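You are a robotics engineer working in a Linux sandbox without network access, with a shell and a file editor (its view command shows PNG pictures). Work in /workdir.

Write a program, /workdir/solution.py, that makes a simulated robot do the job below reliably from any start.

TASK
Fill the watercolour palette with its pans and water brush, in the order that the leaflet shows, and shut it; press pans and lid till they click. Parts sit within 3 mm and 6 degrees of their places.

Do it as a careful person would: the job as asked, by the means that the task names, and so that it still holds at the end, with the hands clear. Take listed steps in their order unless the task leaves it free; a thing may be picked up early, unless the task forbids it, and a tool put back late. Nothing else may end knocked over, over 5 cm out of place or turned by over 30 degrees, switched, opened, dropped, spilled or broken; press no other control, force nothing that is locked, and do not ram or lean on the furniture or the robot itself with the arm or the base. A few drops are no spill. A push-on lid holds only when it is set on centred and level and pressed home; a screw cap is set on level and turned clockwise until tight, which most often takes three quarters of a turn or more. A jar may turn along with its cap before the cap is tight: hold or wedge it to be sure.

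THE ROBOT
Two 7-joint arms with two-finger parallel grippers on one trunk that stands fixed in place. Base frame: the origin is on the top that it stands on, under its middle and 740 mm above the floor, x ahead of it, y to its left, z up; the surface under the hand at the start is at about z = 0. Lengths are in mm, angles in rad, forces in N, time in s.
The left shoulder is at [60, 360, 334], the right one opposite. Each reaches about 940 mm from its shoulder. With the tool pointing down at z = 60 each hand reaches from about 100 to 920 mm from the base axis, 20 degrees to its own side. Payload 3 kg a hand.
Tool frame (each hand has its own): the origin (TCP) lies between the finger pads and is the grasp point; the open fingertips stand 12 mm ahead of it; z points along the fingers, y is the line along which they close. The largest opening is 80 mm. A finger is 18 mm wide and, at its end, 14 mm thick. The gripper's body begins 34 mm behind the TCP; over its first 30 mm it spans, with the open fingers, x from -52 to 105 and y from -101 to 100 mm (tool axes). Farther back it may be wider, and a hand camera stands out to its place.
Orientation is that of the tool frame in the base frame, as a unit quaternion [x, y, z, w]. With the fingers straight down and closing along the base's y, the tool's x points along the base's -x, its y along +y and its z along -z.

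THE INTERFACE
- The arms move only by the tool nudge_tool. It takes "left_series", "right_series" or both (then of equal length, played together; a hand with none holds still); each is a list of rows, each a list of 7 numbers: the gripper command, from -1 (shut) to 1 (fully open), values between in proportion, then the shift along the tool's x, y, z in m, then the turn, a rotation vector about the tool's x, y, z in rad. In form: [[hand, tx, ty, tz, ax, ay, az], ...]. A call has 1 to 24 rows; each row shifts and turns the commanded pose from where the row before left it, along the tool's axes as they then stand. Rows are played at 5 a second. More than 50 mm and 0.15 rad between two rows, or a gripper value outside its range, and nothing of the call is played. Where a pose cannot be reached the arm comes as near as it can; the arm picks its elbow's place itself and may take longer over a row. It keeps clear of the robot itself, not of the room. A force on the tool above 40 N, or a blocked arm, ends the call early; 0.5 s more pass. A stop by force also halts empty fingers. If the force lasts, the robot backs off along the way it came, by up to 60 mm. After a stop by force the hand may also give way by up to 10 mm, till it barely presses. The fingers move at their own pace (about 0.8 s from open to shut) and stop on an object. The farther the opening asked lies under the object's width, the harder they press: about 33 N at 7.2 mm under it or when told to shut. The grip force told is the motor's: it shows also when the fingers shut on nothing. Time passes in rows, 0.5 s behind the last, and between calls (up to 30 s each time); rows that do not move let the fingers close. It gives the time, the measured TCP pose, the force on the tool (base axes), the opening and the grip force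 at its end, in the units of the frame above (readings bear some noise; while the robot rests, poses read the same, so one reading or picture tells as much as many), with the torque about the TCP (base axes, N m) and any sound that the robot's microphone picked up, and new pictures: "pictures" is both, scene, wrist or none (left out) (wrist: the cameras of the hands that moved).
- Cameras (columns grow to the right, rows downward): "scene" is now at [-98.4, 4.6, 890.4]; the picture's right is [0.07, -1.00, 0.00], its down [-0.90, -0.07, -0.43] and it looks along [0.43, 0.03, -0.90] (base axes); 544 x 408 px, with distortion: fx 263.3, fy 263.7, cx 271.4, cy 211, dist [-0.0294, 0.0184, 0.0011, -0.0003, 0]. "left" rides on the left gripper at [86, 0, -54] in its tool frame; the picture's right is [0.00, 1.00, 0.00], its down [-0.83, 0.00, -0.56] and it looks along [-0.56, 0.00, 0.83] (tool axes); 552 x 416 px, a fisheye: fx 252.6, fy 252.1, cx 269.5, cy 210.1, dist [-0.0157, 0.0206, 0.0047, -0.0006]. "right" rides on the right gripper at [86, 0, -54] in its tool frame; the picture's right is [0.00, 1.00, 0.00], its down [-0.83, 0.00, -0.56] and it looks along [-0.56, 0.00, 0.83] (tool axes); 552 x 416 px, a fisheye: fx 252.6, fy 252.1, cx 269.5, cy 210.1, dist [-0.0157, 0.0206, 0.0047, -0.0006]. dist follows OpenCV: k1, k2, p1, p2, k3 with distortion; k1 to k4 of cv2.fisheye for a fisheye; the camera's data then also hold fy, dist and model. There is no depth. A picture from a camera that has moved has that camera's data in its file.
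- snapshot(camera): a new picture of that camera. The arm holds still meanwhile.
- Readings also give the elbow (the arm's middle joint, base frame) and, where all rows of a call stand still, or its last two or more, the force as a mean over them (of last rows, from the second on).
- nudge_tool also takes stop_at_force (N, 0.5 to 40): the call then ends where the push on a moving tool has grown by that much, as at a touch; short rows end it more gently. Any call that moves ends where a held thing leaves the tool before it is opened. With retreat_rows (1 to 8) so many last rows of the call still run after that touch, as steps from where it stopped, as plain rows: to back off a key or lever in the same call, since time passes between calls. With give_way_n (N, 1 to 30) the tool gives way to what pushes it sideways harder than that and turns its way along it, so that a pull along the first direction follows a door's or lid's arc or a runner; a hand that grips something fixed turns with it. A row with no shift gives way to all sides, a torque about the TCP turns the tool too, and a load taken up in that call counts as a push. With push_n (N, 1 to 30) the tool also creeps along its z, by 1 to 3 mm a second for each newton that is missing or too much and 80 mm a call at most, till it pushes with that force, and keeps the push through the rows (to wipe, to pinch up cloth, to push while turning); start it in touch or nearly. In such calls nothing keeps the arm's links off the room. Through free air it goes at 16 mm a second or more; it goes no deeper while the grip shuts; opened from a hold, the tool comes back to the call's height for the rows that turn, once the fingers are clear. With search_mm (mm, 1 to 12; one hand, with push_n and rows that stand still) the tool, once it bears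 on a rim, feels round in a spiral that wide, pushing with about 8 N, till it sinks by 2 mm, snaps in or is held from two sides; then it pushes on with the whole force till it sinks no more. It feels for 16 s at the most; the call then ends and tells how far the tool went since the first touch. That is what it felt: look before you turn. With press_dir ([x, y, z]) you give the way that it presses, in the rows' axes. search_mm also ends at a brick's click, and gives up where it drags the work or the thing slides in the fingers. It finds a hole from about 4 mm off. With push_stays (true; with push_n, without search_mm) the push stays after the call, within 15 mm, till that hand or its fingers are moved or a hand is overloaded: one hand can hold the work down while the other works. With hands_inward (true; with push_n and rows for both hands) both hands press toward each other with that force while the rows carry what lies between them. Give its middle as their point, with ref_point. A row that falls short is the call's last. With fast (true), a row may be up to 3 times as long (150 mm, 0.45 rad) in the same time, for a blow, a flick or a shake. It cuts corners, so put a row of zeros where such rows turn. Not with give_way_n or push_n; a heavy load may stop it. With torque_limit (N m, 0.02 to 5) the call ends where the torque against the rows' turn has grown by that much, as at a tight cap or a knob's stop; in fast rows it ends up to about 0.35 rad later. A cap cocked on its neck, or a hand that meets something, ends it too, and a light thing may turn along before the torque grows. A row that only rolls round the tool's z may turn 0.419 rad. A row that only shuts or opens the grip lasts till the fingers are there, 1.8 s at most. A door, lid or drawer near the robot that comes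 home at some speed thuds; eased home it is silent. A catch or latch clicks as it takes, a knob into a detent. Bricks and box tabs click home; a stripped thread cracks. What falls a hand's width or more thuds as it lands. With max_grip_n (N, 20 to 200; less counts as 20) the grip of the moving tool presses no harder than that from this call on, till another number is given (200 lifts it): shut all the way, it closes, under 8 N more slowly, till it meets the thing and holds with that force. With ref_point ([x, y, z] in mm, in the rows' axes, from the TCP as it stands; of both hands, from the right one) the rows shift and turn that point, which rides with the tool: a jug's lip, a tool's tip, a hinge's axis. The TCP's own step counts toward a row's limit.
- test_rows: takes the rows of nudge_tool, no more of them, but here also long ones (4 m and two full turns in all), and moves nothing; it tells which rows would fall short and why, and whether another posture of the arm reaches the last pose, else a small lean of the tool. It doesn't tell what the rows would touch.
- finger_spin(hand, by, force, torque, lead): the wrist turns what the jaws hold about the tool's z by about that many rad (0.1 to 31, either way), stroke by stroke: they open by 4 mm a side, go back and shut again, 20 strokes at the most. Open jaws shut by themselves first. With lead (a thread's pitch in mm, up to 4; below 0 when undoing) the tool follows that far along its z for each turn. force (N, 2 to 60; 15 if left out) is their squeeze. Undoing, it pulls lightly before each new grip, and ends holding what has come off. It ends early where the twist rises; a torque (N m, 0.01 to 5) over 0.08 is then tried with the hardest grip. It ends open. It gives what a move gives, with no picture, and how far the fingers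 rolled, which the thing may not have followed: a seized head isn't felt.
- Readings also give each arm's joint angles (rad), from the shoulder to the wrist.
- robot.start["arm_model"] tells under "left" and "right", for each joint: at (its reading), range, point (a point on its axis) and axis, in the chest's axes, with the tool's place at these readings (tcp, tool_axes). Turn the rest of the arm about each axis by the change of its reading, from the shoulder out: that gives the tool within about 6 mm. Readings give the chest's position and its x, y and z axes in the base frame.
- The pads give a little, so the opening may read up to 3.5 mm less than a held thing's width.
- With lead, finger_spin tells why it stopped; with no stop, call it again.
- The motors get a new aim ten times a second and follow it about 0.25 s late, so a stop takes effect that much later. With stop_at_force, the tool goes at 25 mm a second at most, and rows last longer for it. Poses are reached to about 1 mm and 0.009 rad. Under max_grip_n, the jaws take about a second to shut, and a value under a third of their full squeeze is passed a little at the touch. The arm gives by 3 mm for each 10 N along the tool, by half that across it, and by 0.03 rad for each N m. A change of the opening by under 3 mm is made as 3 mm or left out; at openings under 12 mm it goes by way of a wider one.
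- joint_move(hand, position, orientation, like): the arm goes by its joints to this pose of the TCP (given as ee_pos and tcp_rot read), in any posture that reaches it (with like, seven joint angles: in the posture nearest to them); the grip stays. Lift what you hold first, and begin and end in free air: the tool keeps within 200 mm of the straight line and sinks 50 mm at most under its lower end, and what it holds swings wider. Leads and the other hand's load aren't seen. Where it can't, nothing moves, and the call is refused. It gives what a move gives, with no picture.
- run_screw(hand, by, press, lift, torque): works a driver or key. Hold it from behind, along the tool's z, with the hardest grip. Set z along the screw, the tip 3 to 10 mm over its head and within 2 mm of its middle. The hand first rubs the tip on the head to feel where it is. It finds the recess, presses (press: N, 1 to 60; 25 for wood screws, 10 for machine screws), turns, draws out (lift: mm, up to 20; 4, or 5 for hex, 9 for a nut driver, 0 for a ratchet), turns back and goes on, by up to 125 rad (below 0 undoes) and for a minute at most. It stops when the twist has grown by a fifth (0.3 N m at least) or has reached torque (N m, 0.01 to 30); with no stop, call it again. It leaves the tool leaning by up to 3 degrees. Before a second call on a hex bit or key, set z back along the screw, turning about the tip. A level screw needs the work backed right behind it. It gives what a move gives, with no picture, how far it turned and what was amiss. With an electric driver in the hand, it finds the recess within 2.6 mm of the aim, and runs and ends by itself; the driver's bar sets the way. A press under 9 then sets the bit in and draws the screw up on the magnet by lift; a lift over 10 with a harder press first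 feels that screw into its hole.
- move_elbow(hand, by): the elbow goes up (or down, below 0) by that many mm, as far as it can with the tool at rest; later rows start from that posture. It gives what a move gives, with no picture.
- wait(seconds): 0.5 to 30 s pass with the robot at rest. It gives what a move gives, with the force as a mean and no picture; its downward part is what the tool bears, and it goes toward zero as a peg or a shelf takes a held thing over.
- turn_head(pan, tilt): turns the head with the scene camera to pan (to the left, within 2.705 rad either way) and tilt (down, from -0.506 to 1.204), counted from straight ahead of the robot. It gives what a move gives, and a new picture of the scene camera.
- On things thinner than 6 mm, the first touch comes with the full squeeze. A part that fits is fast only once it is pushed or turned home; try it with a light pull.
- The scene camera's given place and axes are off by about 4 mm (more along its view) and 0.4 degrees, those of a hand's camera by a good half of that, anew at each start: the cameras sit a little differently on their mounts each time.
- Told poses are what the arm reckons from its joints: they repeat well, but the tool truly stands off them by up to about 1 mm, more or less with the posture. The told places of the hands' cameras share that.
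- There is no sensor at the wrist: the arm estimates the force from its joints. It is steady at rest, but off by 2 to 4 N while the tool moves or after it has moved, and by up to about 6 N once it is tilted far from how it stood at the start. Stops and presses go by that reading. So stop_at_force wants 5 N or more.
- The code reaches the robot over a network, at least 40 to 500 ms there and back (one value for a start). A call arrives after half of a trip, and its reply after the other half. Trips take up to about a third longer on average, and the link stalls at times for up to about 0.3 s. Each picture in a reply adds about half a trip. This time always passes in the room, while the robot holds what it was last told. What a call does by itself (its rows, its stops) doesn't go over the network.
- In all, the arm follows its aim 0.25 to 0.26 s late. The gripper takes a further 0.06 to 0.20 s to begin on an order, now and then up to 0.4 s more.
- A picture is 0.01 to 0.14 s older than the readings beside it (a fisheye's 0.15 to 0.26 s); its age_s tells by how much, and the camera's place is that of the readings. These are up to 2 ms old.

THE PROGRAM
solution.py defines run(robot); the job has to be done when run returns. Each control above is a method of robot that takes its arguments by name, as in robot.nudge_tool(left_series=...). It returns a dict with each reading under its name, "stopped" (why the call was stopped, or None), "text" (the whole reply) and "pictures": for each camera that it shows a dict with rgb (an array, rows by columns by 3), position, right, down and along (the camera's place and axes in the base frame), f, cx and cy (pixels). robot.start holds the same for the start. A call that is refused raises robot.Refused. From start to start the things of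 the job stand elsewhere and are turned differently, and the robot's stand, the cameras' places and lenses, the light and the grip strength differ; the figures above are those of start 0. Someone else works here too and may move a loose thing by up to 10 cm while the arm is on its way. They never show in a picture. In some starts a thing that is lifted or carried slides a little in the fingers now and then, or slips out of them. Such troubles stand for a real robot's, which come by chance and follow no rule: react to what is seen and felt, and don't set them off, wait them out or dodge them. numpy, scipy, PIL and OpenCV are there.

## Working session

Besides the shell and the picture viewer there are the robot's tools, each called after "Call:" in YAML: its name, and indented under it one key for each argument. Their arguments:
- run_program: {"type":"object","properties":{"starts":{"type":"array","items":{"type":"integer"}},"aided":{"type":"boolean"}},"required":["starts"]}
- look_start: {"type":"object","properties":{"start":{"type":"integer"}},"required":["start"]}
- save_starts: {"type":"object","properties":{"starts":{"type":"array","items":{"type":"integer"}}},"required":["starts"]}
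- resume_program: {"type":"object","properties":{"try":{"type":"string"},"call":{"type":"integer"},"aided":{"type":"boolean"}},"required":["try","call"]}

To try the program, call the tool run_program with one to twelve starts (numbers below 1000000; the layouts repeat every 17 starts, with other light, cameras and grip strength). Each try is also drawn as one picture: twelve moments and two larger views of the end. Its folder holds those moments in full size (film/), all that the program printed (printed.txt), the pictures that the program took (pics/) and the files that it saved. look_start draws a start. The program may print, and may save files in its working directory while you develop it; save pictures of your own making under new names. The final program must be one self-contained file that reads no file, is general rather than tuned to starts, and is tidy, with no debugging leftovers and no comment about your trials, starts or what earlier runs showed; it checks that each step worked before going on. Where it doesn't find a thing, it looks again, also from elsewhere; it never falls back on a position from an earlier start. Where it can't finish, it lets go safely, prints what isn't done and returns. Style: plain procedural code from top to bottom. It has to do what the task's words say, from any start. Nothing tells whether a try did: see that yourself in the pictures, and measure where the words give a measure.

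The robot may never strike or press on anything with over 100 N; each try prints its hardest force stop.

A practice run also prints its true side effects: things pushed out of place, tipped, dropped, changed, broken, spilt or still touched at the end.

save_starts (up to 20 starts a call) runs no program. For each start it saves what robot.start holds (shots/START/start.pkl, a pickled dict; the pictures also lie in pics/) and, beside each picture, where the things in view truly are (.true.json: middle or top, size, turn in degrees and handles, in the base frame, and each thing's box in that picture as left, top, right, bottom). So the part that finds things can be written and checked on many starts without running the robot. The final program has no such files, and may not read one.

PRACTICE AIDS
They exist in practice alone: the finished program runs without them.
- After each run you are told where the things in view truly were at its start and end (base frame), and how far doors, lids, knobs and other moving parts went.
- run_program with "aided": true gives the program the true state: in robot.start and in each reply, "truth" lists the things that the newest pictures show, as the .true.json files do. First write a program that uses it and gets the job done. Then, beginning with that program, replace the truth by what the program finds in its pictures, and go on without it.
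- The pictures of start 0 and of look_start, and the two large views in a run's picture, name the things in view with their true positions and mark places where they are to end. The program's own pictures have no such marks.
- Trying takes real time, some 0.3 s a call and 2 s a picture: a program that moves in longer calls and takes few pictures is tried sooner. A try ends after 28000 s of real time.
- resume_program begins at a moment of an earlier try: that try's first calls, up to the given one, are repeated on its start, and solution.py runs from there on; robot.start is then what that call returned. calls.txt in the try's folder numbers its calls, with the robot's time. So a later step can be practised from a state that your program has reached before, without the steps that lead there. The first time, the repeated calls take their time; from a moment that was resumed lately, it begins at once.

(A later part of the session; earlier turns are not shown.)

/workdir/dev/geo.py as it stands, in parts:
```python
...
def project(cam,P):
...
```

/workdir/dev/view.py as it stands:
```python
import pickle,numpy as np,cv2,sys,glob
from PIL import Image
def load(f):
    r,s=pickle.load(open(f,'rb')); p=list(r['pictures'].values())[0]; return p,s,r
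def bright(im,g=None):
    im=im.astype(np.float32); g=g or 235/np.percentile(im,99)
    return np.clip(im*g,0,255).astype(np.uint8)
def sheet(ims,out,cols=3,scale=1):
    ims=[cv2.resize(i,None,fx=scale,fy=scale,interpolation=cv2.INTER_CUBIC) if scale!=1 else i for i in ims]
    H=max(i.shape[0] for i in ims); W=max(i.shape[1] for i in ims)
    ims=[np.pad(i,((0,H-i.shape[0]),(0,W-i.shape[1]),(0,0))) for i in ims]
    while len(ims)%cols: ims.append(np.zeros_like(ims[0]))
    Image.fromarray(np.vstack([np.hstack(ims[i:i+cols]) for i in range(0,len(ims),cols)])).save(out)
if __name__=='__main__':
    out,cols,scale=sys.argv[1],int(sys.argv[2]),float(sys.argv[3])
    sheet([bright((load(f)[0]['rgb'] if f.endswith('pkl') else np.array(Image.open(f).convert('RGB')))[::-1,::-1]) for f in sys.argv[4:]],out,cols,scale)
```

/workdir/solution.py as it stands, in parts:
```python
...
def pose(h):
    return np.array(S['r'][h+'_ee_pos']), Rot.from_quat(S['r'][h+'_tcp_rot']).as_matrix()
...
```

```bash
cd /workdir/dev; python3 view.py /tmp/a.png 3 1 ../runs/008_start5/snap_0[0-5]*.pkl; head -12 ../runs/008_start5/printed.txt | cut -c1-250
```

```text
move right [400.  50. 300.] err [-0.1 -0.5  0.4] [ 0.    -0.004  0.002] None F [-1.3, 1.8, 1.4] w 79.9 t 1.6 [0.716, -0.012, 0.162, 2.171, 0.0, 0.981, 0.876] []
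move left [380. 400. 300.] err [-0.1  0.2 -0.6] [0.004 0.    0.004] None F [-0.8, -0.3, 0.9] w 79.9 t 2.5 [-0.257, -0.7, 0.131, 2.796, 0.094, 1.044, -0.201] []
move left [380. 400. 160.] err [-0.1 -0.2  0.6] [0.    0.    0.002] None F [-1.7, -0.8, 2.1] w 79.9 t 3.9 [-0.251, -0.346, 0.157, 2.962, 0.106, 0.524, -0.195] []
move right [380. 170. 200.] err [0.6 0.4 0. ] [ 0.001 -0.001  0.003] None F [-0.9, 1.3, 1.4] w 79.9 t 7.1 [0.377, 0.36, 0.698, 2.154, 1.669, 0.222, -2.204] []
move left [380. 400. 160.] err [ 0.2 -0.1  0. ] [ 0.001 -0.002  0.   ] None F [0.4, -0.3, 0.9] w 79.9 t 9.0 [-0.374, -0.353, 0.305, 2.96, 0.206, 0.525, 0.524] []
move left [380. 400. 160.] err [-0.3 -0.2 -0.6] [ 0.003 -0.     0.   ] None F [-0.5, -0.1, 0.2] w 79.9 t 11.0 [-0.496, -0.367, 0.456, 2.957, 0.307, 0.538, 1.237] []
move left [380. 400. 160.] err [-0.1 -1.3 -0.3] [0.004 0.001 0.   ] None F [-0.2, -0.1, 0.1] w 30.0 t 12.7 [-0.496, -0.368, 0.457, 2.955, 0.307, 0.541, 1.243] []
move left [380. 400. 160.] err [ 0.2 -0.4  0.2] [ 0.004  0.004 -0.004] None F [-0.7, -0.4, -1.4] w 30.0 t 15.8 [-0.257, -0.342, 0.164, 2.96, 0.101, 0.525, -0.194] []
move left [380. 400. 160.] err [ 0.  -0.7 -0.3] [ 0.001  0.001 -0.003] None F [-0.6, -1.1, 0.4] w 30.0 t 18.9 [0.01, -0.34, -0.161, 2.96, -0.112, 0.522, -1.618] []
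move left [380. 400. 160.] err [ 0.2 -0.2  0.5] [-0.002  0.     0.004] None F [-0.5, -0.1, 0.8] w 30.0 t 22.0 [-0.26, -0.344, 0.166, 2.96, 0.115, 0.525, -0.201] []
move right [400.   0. 280.] err [-0.1 -0.7  0.5] [-0.004 -0.002 -0.002] None F [-1.8, 1.0, -0.7] w 79.9 t 25.1 [0.545, -0.098, 0.265, 2.321, 0.026, 0.916, 0.796] []
move right [ 400. -250.  280.] err [ 0.3 -0.6 -0.2] [ 0.002 -0.002  0.002] None F [-1.1, 1.7, 0.9] w 79.9 t 27.1 [0.34, -0.531, -0.03, 2.738, -0.019, 0.932, 0.323] []
```

View /tmp/a.png

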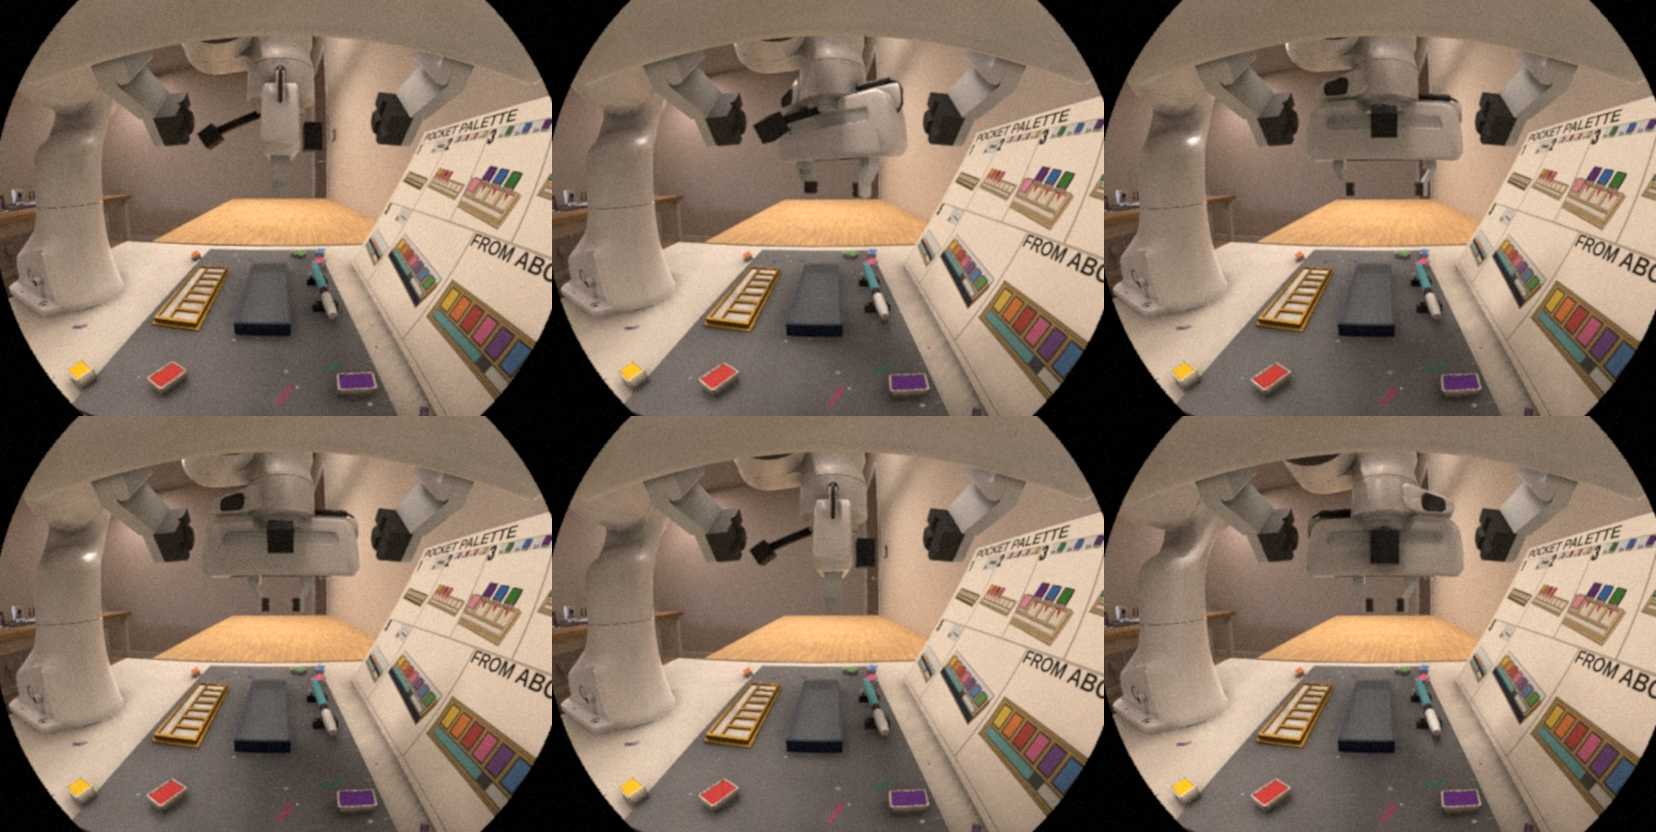

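View /workdir/runs/008_start5/film.png

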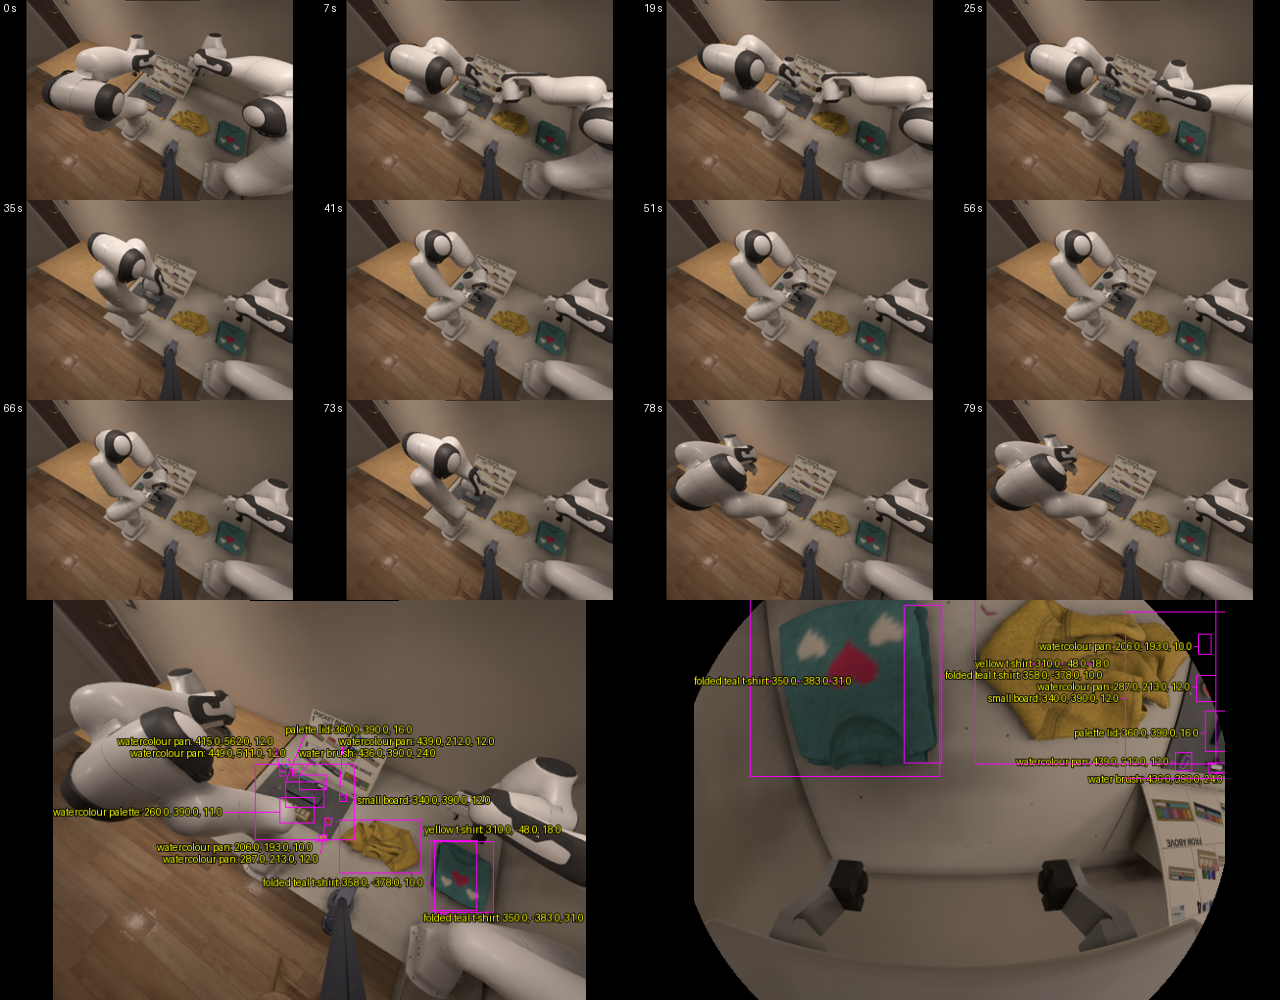

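```bash
cd /workdir/dev; python3 - <<'E'
from view import *; from geo import *
ims=[]
for n,yy in ((0,400),(0,300),(2,400),(3,400)):
    c,s,r=load(f'../runs/008_start5/snap_0{n}_hand.pkl')
    res=0.6
    xs=np.arange(-125,125,res); zs=np.arange(170,-30,-res)
    X,Z=np.meshgrid(xs,zs)
    uv=project(c,np.stack([X+380,np.full_like(X,yy),Z+160],-1)).astype(np.float32)
    im=bright(cv2.remap(c['rgb'],uv[...,0],uv[...,1],cv2.INTER_CUBIC))
    for x in range(-120,121,20):
        cv2.putText(im,str(x),(int((x+125)/res)-10,12),0,0.3,(0,255,0))
        for z in range(-20,170,20):
            cv2.circle(im,(int((x+125)/res),int((170-z)/res)),1,(0,255,0),-1)
            if x==-120: cv2.putText(im,str(z),(0,int((170-z)/res)),0,0.3,(0,255,0))
    ims.append(im)
sheet(ims,'/tmp/a.png',2,1.5)
E
```

```text
(no output)
```

View /tmp/a.png

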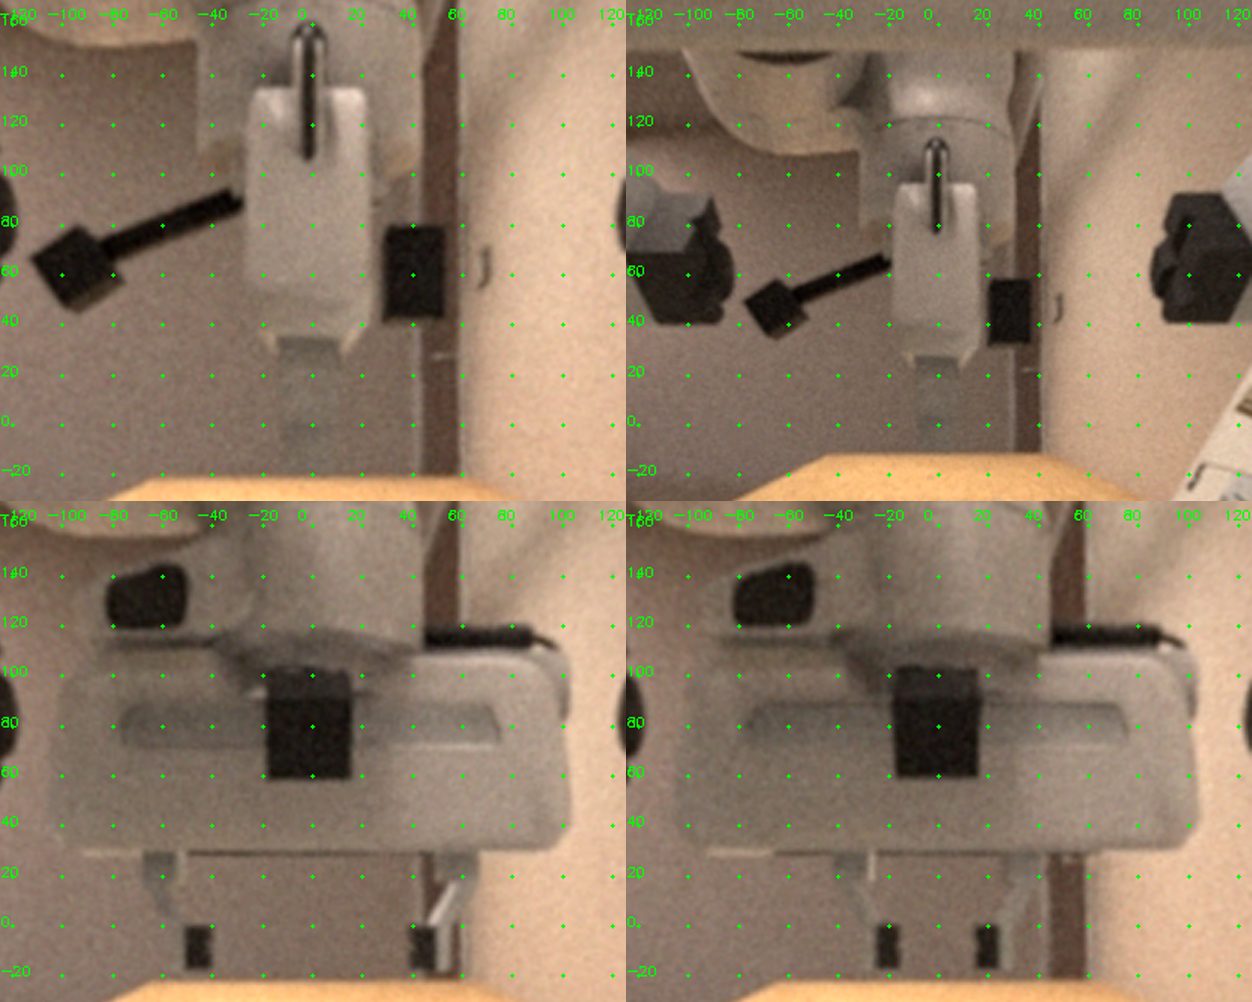

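```bash
mkdir -p /workdir/dev/parts; cd /workdir/dev; cat > rec.py <<'E'


# ---- development wrapper: records every call
import pickle as _pickle, traceback as _tb
class _Rec:
    def __init__(self, robot):
        self._r = robot; self.start = robot.start; self.Refused = robot.Refused; self.log = [('start', {}, dict(robot.start))]
    def __getattr__(self, name):
        f = getattr(self._r, name)
        def call(**kw):
            try: r = f(**kw)
            except self._r.Refused as e:
                self.log.append((name, kw, str(e))); raise
            self.log.append((name, kw, dict(r))); return r
        return call
_run = run
def run(robot):
    rec = _Rec(robot)
    try: _run(rec)
    finally: _pickle.dump(rec.log, open('rec.pkl', 'wb'))
E
cat > collect.py <<'E'
import numpy as np, cv2
from scipy.spatial.transform import Rotation
DOWN = np.diag([-1.0, 1.0, -1.0])
def turn(v): return Rotation.from_rotvec(v).as_matrix()
def axes_of(pose): return turn([pose[3], pose[4], 0]) @ turn([0, 0, pose[5]]) @ DOWN
def pose_of(p, R, yaw_near):
    up = -R[:, 2]
    tilt = np.array([-up[1], up[0], 0.0])
    tilt *= np.arccos(np.clip(up[2], -1, 1)) / max(np.linalg.norm(tilt), 1e-9)
    flat = turn(-tilt) @ R @ DOWN
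    yaw = np.arctan2(flat[1, 0], flat[0, 0])
    return np.r_[p, tilt[:2], yaw_near + (yaw - yaw_near + np.pi) % (2 * np.pi) - np.pi]
A={}
def measured(h): return pose_of(A['r'][h+'_ee_pos'],Rotation.from_quat(A['r'][h+'_tcp_rot']).as_matrix(),A[h][5])
def rows_for(a,way,opening,step=45.,ang=0.13):
    rows=[]
    for b in way:
        b=np.array(b,float)
        n=int(max(1,np.ceil(np.linalg.norm((b-a)[:3])/step),np.ceil(np.linalg.norm((b-a)[3:])/ang)))
        for i in range(n):
            u,v=a+(b-a)*i/n,a+(b-a)*(i+1)/n
            R=axes_of(u)
            rows.append([max(-1,opening/40-1),*(R.T@(v-u)[:3]/1000),*Rotation.from_matrix(R.T@axes_of(v)).as_rotvec()])
        a=b
    return np.array(rows).tolist()
def go(robot,h,way,opening=80):
    rows=rows_for(A[h],way,opening)
    A[h]=np.array(way[-1],float)
    while rows:
        A['r']=r=robot.nudge_tool(**{h+'_series':rows[:24]}); rows=rows[24:]
        if r['stopped'] or 'out of reach' in r['text']:
            print('short',h,np.round(way[-1],2),r['stopped'],[l[:150] for l in r['text'].split('\n') if 'out of reach' in l]); A[h]=measured(h); return False
    return True
def test(robot,h,way,opening=45):
    t=robot.test_rows(**{h+'_series':rows_for(A[h],way,opening,400,1.)})['text']
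    return 'ok' if 'fall short' not in t else t[t.find('('):t.find(';')][8:60]
def run(robot):
    A['r']=robot.start
    for h in ('left','right'): A[h]=np.zeros(6); A[h]=measured(h)
    T={}
    def snap(h='right'):
        r=robot.snapshot(camera=h)
        for t in r['truth']: T[(t['name'],tuple(t['centre']))]=t
    go(robot,'right',[[350,A['right'][1],A['right'][2],0,0,0]])
    A['r']=robot.joint_move(hand='left',position=[250,720,280],orientation=[0,1,0,0],like=[0,-0.5,-1.05,2.55,-0.55,0.95,-0.75]); A['left']=measured('left')
    print(A['r']['left_joint angles'],A['r']['t'])
    for y in (0,170,340):
        go(robot,'right',[[300,y,220,0,0,0]]); snap()
    get=lambda n:[t for t in T.values() if n in t['name']]
    L=get('leaflet')[0]['centre']; B=get('board')[0]['centre']
    for dy in (-190,-70):
        go(robot,'right',[[L[0]-190,L[1]+dy,170,0,-0.3,0]]); snap()
    go(robot,'right',[[330,100,170,0,0,0]])
    go(robot,'right',[[300,100,130,0,0,0.8],[150,170,130,0,0,0.8]]); snap()
    go(robot,'right',[[300,100,130,0,0,0.8],[330,B[1]-100,130,0,0,np.pi/2]]); snap()
    P=[B[0]-80,B[1]]
    for dy,z in ((0,100),(60,70),(0,37)):
        go(robot,'right',[[P[0]+8,min(P[1]+dy,400),z,0,0,np.pi/2]],45 if z<50 else 80); snap()
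    go(robot,'right',[[P[0]+8,P[1],90,0,0,np.pi/2]])
    for dx,dy,z in ((100,-20,100),(100,-20,60),(150,-60,100)):
        go(robot,'right',[[P[0]+dx,P[1]+dy,z,0,0,np.pi/2]]); snap()
    for t in get('watercolour pan'):
        x,y,_=t['centre']
        az=np.arctan2(y+360,x-60); yaw=np.radians(t['yaw'])
        if np.hypot(x-60,y+360)>790: continue
        ys=[k for k in yaw+np.pi*np.arange(-3,4) if abs(k-az-0.6)<2.2]
        print((x,y),t['tilt'],[(round(k,1),test(robot,'right',[[330,A['right'][1],100,0,0,A['right'][5]],[330,y,100,0,0,k],[x,y,100,0,0,k],[x,y,23,0,0,k]])) for k in ys])
        if x>420 or t['tilt']>45:
            if t['tilt']>45: print('  lean',[(l,test(robot,'right',[[330,y,100,0,0,np.pi],[x,y,60,0,l,np.pi],[x,y,18,0,l,np.pi]]),test(robot,'right',[[330,y,100,0,0,0],[x,y,60,0,l,0],[x,y,18,0,l,0]])) for l in (0.17,0.35,0.52)])
            continue
        k=ys[0] if x>330 or len(ys)==1 else min(ys,key=lambda k:np.cos(k))
        if not go(robot,'right',[[330,A['right'][1],100,0,0,A['right'][5]],[330,y,100,0,0,k],[x,y,100,0,0,k]],45): continue
        snap()
        go(robot,'right',[[x,y,50,0,0,k]],45); snap()
        go(robot,'right',[[x,y,100,0,0,k]],45)
E
cat collect.py rec.py > ../solution.py
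```

```text
(no output)
```

Call:
run_program:
  starts: [2,6,13,10,16,3]
  aided: true

```text
start 2: the program ran to its end; ended at 66 s after 74 calls; force stops 0; side effects: none; picture: runs/009_start2/film.png
truly, at the start (base frame, mm): water brush middle [436.0, 190.0, 24.0], turned -180.0 degrees; watercolour pan middle [363.0, -20.0, 12.0], turned -12.0 degrees; watercolour pan middle [199.0, 312.0, 10.0], turned -175.0 degrees; watercolour pan middle [374.0, 69.0, 12.0], turned 95.0 degrees; watercolour pan middle [475.0, 310.0, 10.0], turned 37.0 degrees; watercolour pan middle [206.0, -16.0, 10.0], turned 66.0 degrees; watercolour pan middle [399.0, 322.0, 12.0], turned -20.0 degrees; watercolour pan middle [244.0, 47.0, 12.0], turned -19.0 degrees; palette lid middle [360.0, 190.0, 16.0], turned -90.0 degrees; pocket palette leaflet middle [612.0, 202.0, 133.0], turned -90.0 degrees; small board middle [340.0, 190.0, 12.0], turned -90.0 degrees; watercolour palette middle [260.0, 190.0, 11.0], turned -90.0 degrees
truly, at the end (base frame, mm): water brush middle [436.0, 190.0, 24.0], turned -180.0 degrees; watercolour pan middle [363.0, -20.0, 12.0], turned -12.0 degrees; watercolour pan middle [199.0, 312.0, 10.0], turned -175.0 degrees; watercolour pan middle [374.0, 69.0, 12.0], turned 95.0 degrees; watercolour pan middle [475.0, 310.0, 10.0], turned 37.0 degrees; watercolour pan middle [206.0, -16.0, 10.0], turned 66.0 degrees; watercolour pan middle [399.0, 322.0, 12.0], turned -20.0 degrees; watercolour pan middle [244.0, 47.0, 12.0], turned -19.0 degrees; palette lid middle [360.0, 190.0, 16.0], turned -90.0 degrees; watercolour palette middle [260.0, 190.0, 11.0], turned -90.0 degrees; small board middle [340.0, 190.0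, 12.0], turned -90.0 degrees; yellow t-shirt middle [310.0, -248.0, 18.0], its own corners (two of the hem, then the upper outer ends) [[355.0, -184.0, 1.0], [324.0, -123.0, 2.0], [250.0, -194.0, 44.0], [391.0, -178.0, 16.0]], the middle of its top edge [319.0, -333.0, 34.0], 29% lying open; pocket palette leaflet middle [612.0, 202.0, 133.0], turned -90.0 degrees
[-0.131, -0.588, -0.925, 2.564, -0.539, 1.031, -0.667] 4.2
(363.0, -20.0) 0 [(np.float64(-0.2), 'ok'), (np.float64(2.9), 'ok')]
(199.0, 312.0) 90 [(np.float64(0.1), 'the arm would meet the other arm'), (np.float64(3.2), "the arm would meet the robot's body")]
  lean [(0.17, "the arm would meet the robot's body", "the arm would meet the robot's body"), (0.35, 'ok', "the arm would meet the robot's body"), (0.52, 'ok', "the arm would meet the robot's body")]
(374.0, 69.0) 0 [(np.float64(1.7), 'ok')]
(475.0, 310.0) 15 [(np.float64(0.6), 'ok'), (np.float64(3.8), 'ok')]
(206.0, -16.0) 14 [(np.float64(1.2), 'ok')]
(399.0, 322.0) 0 [(np.float64(-0.3), 'ok'), (np.float64(2.8), 'ok')]
(244.0, 47.0) 0 [(np.float64(-0.3), 'ok'), (np.float64(2.8), 'ok')]

start 6: the program ran to its end; ended at 52 s after 58 calls; force stops 0; side effects: none; picture: runs/009_start6/film.png
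truly, at the start (base frame, mm): water brush middle [436.0, 190.0, 24.0], turned -180.0 degrees; watercolour pan middle [223.0, 53.0, 12.0], turned -100.0 degrees; watercolour pan middle [457.0, 374.0, 12.0], turned -65.0 degrees; watercolour pan middle [298.0, -49.0, 9.0], turned -102.0 degrees; watercolour pan middle [294.0, 404.0, 12.0], turned 100.0 degrees; watercolour pan middle [389.0, 339.0, 12.0], turned 156.0 degrees; watercolour pan middle [454.0, 316.0, 12.0], turned -127.0 degrees; watercolour pan middle [199.0, 376.0, 10.0], turned 174.0 degrees; palette lid middle [360.0, 190.0, 16.0], turned -90.0 degrees; pocket palette leaflet middle [610.0, 152.0, 133.0], turned -86.0 degrees; small board middle [340.0, 190.0, 12.0], turned -90.0 degrees; watercolour palette middle [260.0, 190.0, 11.0], turned -90.0 degrees
truly, at the end (base frame, mm): water brush middle [436.0, 190.0, 24.0], turned -180.0 degrees; watercolour pan middle [223.0, 53.0, 12.0], turned -100.0 degrees; watercolour pan middle [457.0, 374.0, 12.0], turned -65.0 degrees; watercolour pan middle [298.0, -49.0, 9.0], turned -102.0 degrees; watercolour pan middle [294.0, 404.0, 12.0], turned 100.0 degrees; watercolour pan middle [389.0, 339.0, 12.0], turned 156.0 degrees; watercolour pan middle [454.0, 316.0, 12.0], turned -127.0 degrees; watercolour pan middle [199.0, 376.0, 10.0], turned 174.0 degrees; palette lid middle [360.0, 190.0, 16.0], turned -90.0 degrees; small board middle [340.0, 190.0, 12.0], turned -90.0 degrees; watercolour palette middle [260.0, 190.0, 11.0], turned -90.0 degrees; pocket palette leaflet middle [610.0, 152.0, 133.0], turned -86.0 degrees
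[-0.134, -0.59, -0.922, 2.569, -0.541, 1.026, -0.661] 3.9
(223.0, 53.0) 0 [(np.float64(1.4), 'ok')]
(298.0, -49.0) 28 [(np.float64(1.4), 'ok')]
(389.0, 339.0) 0 [(np.float64(-0.4), 'ok'), (np.float64(2.7), 'ok')]
(454.0, 316.0) 0 [(np.float64(0.9), 'ok')]
(199.0, 376.0) 90 [(np.float64(-0.1), 'the arm would meet the other arm'), (np.float64(3.0), 'the arm would meet the other arm')]
  lean [(0.17, 'the arm would meet the other arm', "the arm would meet the robot's body"), (0.35, 'ok', "the arm would meet the robot's body"), (0.52, 'ok', "the arm would meet the robot's body")]

start 13: the program ran to its end; ended at 66 s after 69 calls; force stops 0; side effects: none; picture: runs/009_start13/film.png
truly, at the start (base frame, mm): water brush middle [386.0, 140.0, 24.0], turned -180.0 degrees; watercolour pan middle [207.0, -22.0, 12.0], turned 83.0 degrees; watercolour pan middle [426.0, 271.0, 6.0], turned -3.0 degrees; watercolour pan middle [234.0, -79.0, 12.0], turned 101.0 degrees; watercolour pan middle [327.0, 257.0, 12.0], turned 90.0 degrees; watercolour pan middle [318.0, -64.0, 12.0], turned 95.0 degrees; watercolour pan middle [333.0, 306.0, 12.0], turned 77.0 degrees; watercolour pan middle [155.0, 161.0, 6.0], turned -179.0 degrees; palette lid middle [310.0, 140.0, 16.0], turned -90.0 degrees; pocket palette leaflet middle [558.0, 104.0, 133.0], turned -88.0 degrees; small board middle [290.0, 140.0, 12.0], turned -90.0 degrees; watercolour palette middle [210.0, 140.0, 11.0], turned -90.0 degrees
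truly, at the end (base frame, mm): water brush middle [386.0, 140.0, 24.0], turned -180.0 degrees; watercolour pan middle [207.0, -22.0, 12.0], turned 83.0 degrees; watercolour pan middle [426.0, 271.0, 6.0], turned -3.0 degrees; watercolour pan middle [234.0, -79.0, 12.0], turned 101.0 degrees; watercolour pan middle [327.0, 257.0, 12.0], turned 90.0 degrees; watercolour pan middle [309.0, 18.0, 12.0], turned 95.0 degrees; watercolour pan middle [333.0, 306.0, 12.0], turned 77.0 degrees; watercolour pan middle [155.0, 161.0, 6.0], turned -179.0 degrees; palette lid middle [310.0, 140.0, 16.0], turned -90.0 degrees; watercolour palette middle [210.0, 140.0, 11.0], turned -90.0 degrees; small board middle [290.0, 140.0, 12.0], turned -90.0 degrees; pocket palette leaflet middle [558.0, 104.0, 133.0], turned -88.0 degrees
[-0.129, -0.588, -0.923, 2.566, -0.545, 1.031, -0.661] 4.1
(207.0, -22.0) 0 [(np.float64(1.4), 'ok')]
(426.0, 271.0) 0 [(np.float64(-0.1), 'ok'), (np.float64(3.1), 'ok')]
(234.0, -79.0) 0 [(np.float64(1.8), 'ok')]
(327.0, 257.0) 0 [(np.float64(1.6), 'ok')]
(318.0, -64.0) 0 [(np.float64(1.7), 'ok')]
(333.0, 306.0) 0 [(np.float64(1.3), 'ok')]
(155.0, 161.0) 0 [(np.float64(0.0), 'ok'), (np.float64(3.2), 'ok')]

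start 10: the program ran to its end; ended at 36 s after 32 calls; force stops 0; side effects: none; picture: runs/009_start10/film.png
truly, at the start (base frame, mm): water brush middle [436.0, 390.0, 24.0], turned -180.0 degrees; watercolour pan middle [439.0, 190.0, 12.0], turned 55.0 degrees; watercolour pan middle [472.0, 400.0, 10.0], turned 4.0 degrees; watercolour pan middle [455.0, 275.0, 12.0], turned -80.0 degrees; watercolour pan middle [476.0, 513.0, 9.0], turned 101.0 degrees; watercolour pan middle [203.0, 523.0, 9.0], turned -162.0 degrees; watercolour pan middle [223.0, 576.0, 12.0], turned -29.0 degrees; watercolour pan middle [442.0, 589.0, 12.0], turned 29.0 degrees; palette lid middle [360.0, 390.0, 16.0], turned -90.0 degrees; small board middle [340.0, 390.0, 12.0], turned -90.0 degrees; watercolour palette middle [260.0, 390.0, 11.0], turned -90.0 degrees; pocket palette leaflet middle [614.0, 348.0, 133.0], turned -88.0 degrees; yellow t-shirt middle [310.0, -48.0, 18.0], its own corners (two of the hem, then the upper outer ends) [[355.0, 16.0, 1.0], [324.0, 77.0, 2.0], [250.0, 6.0, 44.0], [391.0, 22.0, 16.0]], the middle of its top edge [319.0, -133.0, 34.0], 29% lying open
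truly, at the end (base frame, mm): water brush middle [436.0, 390.0, 24.0], turned -180.0 degrees; watercolour pan middle [439.0, 190.0, 12.0], turned 55.0 degrees; watercolour pan middle [472.0, 400.0, 10.0], turned 4.0 degrees; watercolour pan middle [455.0, 275.0, 12.0], turned -80.0 degrees; watercolour pan middle [476.0, 513.0, 9.0], turned 101.0 degrees; watercolour pan middle [203.0, 523.0, 9.0], turned -162.0 degrees; watercolour pan middle [223.0, 576.0, 12.0], turned -29.0 degrees; watercolour pan middle [442.0, 589.0, 12.0], turned 29.0 degrees; palette lid middle [360.0, 390.0, 16.0], turned -90.0 degrees; small board middle [340.0, 390.0, 12.0], turned -90.0 degrees; watercolour palette middle [260.0, 390.0, 11.0], turned -90.0 degrees; pocket palette leaflet middle [614.0, 348.0, 133.0], turned -88.0 degrees; yellow t-shirt middle [310.0, -48.0, 18.0], its own corners (two of the hem, then the upper outer ends) [[355.0, 16.0, 1.0], [324.0, 77.0, 2.0], [250.0, 6.0, 44.0], [391.0, 22.0, 16.0]], the middle of its top edge [319.0, -133.0, 34.0], 29% lying open
[-0.133, -0.585, -0.922, 2.566, -0.538, 1.03, -0.668] 3.9
(439.0, 190.0) 0 [(np.float64(1.0), 'ok')]
(455.0, 275.0) 0 [(np.float64(1.7), 'ok')]

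start 16: the program ran to its end; ended at 44 s after 49 calls; force stops 0; side effects: none; picture: runs/009_start16/film.png
truly, at the start (base frame, mm): water brush middle [436.0, 290.0, 24.0], turned -180.0 degrees; watercolour pan middle [362.0, 52.0, 10.0], turned 126.0 degrees; watercolour pan middle [287.0, 473.0, 12.0], turned -93.0 degrees; watercolour pan middle [219.0, 68.0, 12.0], turned -60.0 degrees; watercolour pan middle [368.0, 487.0, 12.0], turned 160.0 degrees; watercolour pan middle [264.0, 162.0, 12.0], turned 21.0 degrees; watercolour pan middle [204.0, 507.0, 9.0], turned 145.0 degrees; watercolour pan middle [394.0, 422.0, 12.0], turned -88.0 degrees; palette lid middle [360.0, 290.0, 16.0], turned -90.0 degrees; pocket palette leaflet middle [602.0, 276.0, 133.0], turned -96.0 degrees; small board middle [340.0, 290.0, 12.0], turned -90.0 degrees; watercolour palette middle [260.0, 290.0, 11.0], turned -90.0 degrees
truly, at the end (base frame, mm): water brush middle [436.0, 290.0, 24.0], turned -180.0 degrees; watercolour pan middle [362.0, 52.0, 10.0], turned 126.0 degrees; watercolour pan middle [287.0, 473.0, 12.0], turned -93.0 degrees; watercolour pan middle [219.0, 68.0, 12.0], turned -60.0 degrees; watercolour pan middle [368.0, 487.0, 12.0], turned 160.0 degrees; watercolour pan middle [264.0, 162.0, 12.0], turned 21.0 degrees; watercolour pan middle [204.0, 507.0, 9.0], turned 145.0 degrees; watercolour pan middle [394.0, 422.0, 12.0], turned -88.0 degrees; palette lid middle [360.0, 290.0, 16.0], turned -90.0 degrees; watercolour palette middle [260.0, 290.0, 11.0], turned -90.0 degrees; small board middle [340.0, 290.0, 12.0], turned -90.0 degrees; yellow t-shirt middle [310.0, -148.0, 18.0], its own corners (two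 of the hem, then the upper outer ends) [[355.0, -84.0, 1.0], [324.0, -24.0, 2.0], [250.0, -94.0, 44.0], [391.0, -78.0, 16.0]], the middle of its top edge [318.0, -233.0, 34.0], 29% lying open; pocket palette leaflet middle [602.0, 276.0, 133.0], turned -96.0 degrees
[-0.131, -0.59, -0.925, 2.567, -0.543, 1.026, -0.661] 4.1
(362.0, 52.0) 16 [(np.float64(2.2), 'ok')]
(219.0, 68.0) 0 [(np.float64(2.1), 'ok')]
(264.0, 162.0) 0 [(np.float64(0.4), 'ok'), (np.float64(3.5), 'ok')]

start 3: the program ran to its end; ended at 54 s after 58 calls; force stops 0; side effects: none; picture: runs/009_start3/film.png
truly, at the start (base frame, mm): water brush middle [436.0, 190.0, 24.0], turned -180.0 degrees; watercolour pan middle [460.0, 25.0, 12.0], turned -108.0 degrees; watercolour pan middle [318.0, 49.0, 12.0], turned -74.0 degrees; watercolour pan middle [321.0, -52.0, 9.0], turned -6.0 degrees; watercolour pan middle [253.0, 429.0, 10.0], turned -74.0 degrees; watercolour pan middle [264.0, 0.0, 12.0], turned 58.0 degrees; watercolour pan middle [237.0, 349.0, 12.0], turned 24.0 degrees; watercolour pan middle [369.0, 379.0, 12.0], turned 41.0 degrees; palette lid middle [360.0, 190.0, 16.0], turned -90.0 degrees; pocket palette leaflet middle [619.0, 188.0, 133.0], turned -88.0 degrees; small board middle [340.0, 190.0, 12.0], turned -90.0 degrees; watercolour palette middle [260.0, 190.0, 11.0], turned -90.0 degrees; yellow t-shirt middle [310.0, -248.0, 18.0], its own corners (two of the hem, then the upper outer ends) [[355.0, -184.0, 1.0], [324.0, -124.0, 2.0], [250.0, -194.0, 44.0], [391.0, -178.0, 16.0]], the middle of its top edge [318.0, -333.0, 34.0], 29% lying open
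truly, at the end (base frame, mm): water brush middle [436.0, 190.0, 24.0], turned -180.0 degrees; watercolour pan middle [460.0, 25.0, 12.0], turned -108.0 degrees; watercolour pan middle [318.0, 49.0, 12.0], turned -74.0 degrees; watercolour pan middle [321.0, -52.0, 9.0], turned -6.0 degrees; watercolour pan middle [253.0, 429.0, 10.0], turned -74.0 degrees; watercolour pan middle [264.0, 0.0, 12.0], turned 58.0 degrees; watercolour pan middle [237.0, 349.0, 12.0], turned 24.0 degrees; watercolour pan middle [369.0, 379.0, 12.0], turned 41.0 degrees; palette lid middle [360.0, 190.0, 16.0], turned -90.0 degrees; watercolour palette middle [260.0, 190.0, 11.0], turned -90.0 degrees; small board middle [340.0, 190.0, 12.0], turned -90.0 degrees; pocket palette leaflet middle [619.0, 188.0, 133.0], turned -88.0 degrees
[-0.133, -0.592, -0.925, 2.569, -0.546, 1.025, -0.663] 3.7
(460.0, 25.0) 0 [(np.float64(1.3), 'ok')]
(318.0, 49.0) 0 [(np.float64(1.9), 'ok')]
(321.0, -52.0) 14 [(np.float64(-0.1), 'ok'), (np.float64(3.0), 'ok')]
(264.0, 0.0) 0 [(np.float64(1.0), 'ok')]
(237.0, 349.0) 0 [(np.float64(0.4), "the arm would meet the robot's body"), (np.float64(3.6), 'ok')]
```

```bash
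cd /workdir/dev; cat >> view.py <<'E'
E
cat > rl.py <<'E'
import pickle,numpy as np
from view import sheet,bright
np.set_printoptions(precision=2,suppress=True,linewidth=170)
def log(run): return pickle.load(open(f'/workdir/runs/{run}/rec.pkl','rb'))
def shots(run):
    L=log(run); out=[]; last=L[0][2]
    for i,(n,kw,r) in enumerate(L):
        if isinstance(r,str): continue
        if 'left_ee_pos' in r: last=r
        if i and r.get('pictures'):
            for h,c in r['pictures'].items():
                c=dict(c); c.update(hand=h,reading=last,truth=r.get('truth'),call=i); out.append(c)
    return out
def show(cs,out='/tmp/a.png',cols=3,scale=1): sheet([bright(c['rgb'][::-1,::-1]) for c in cs],out,cols,scale)
E
python3 - <<'E'
from rl import *
a=shots('009_start2'); b=shots('009_start6')
show(a[:7]+b[5:7])
E
```

```text
(no output)
```

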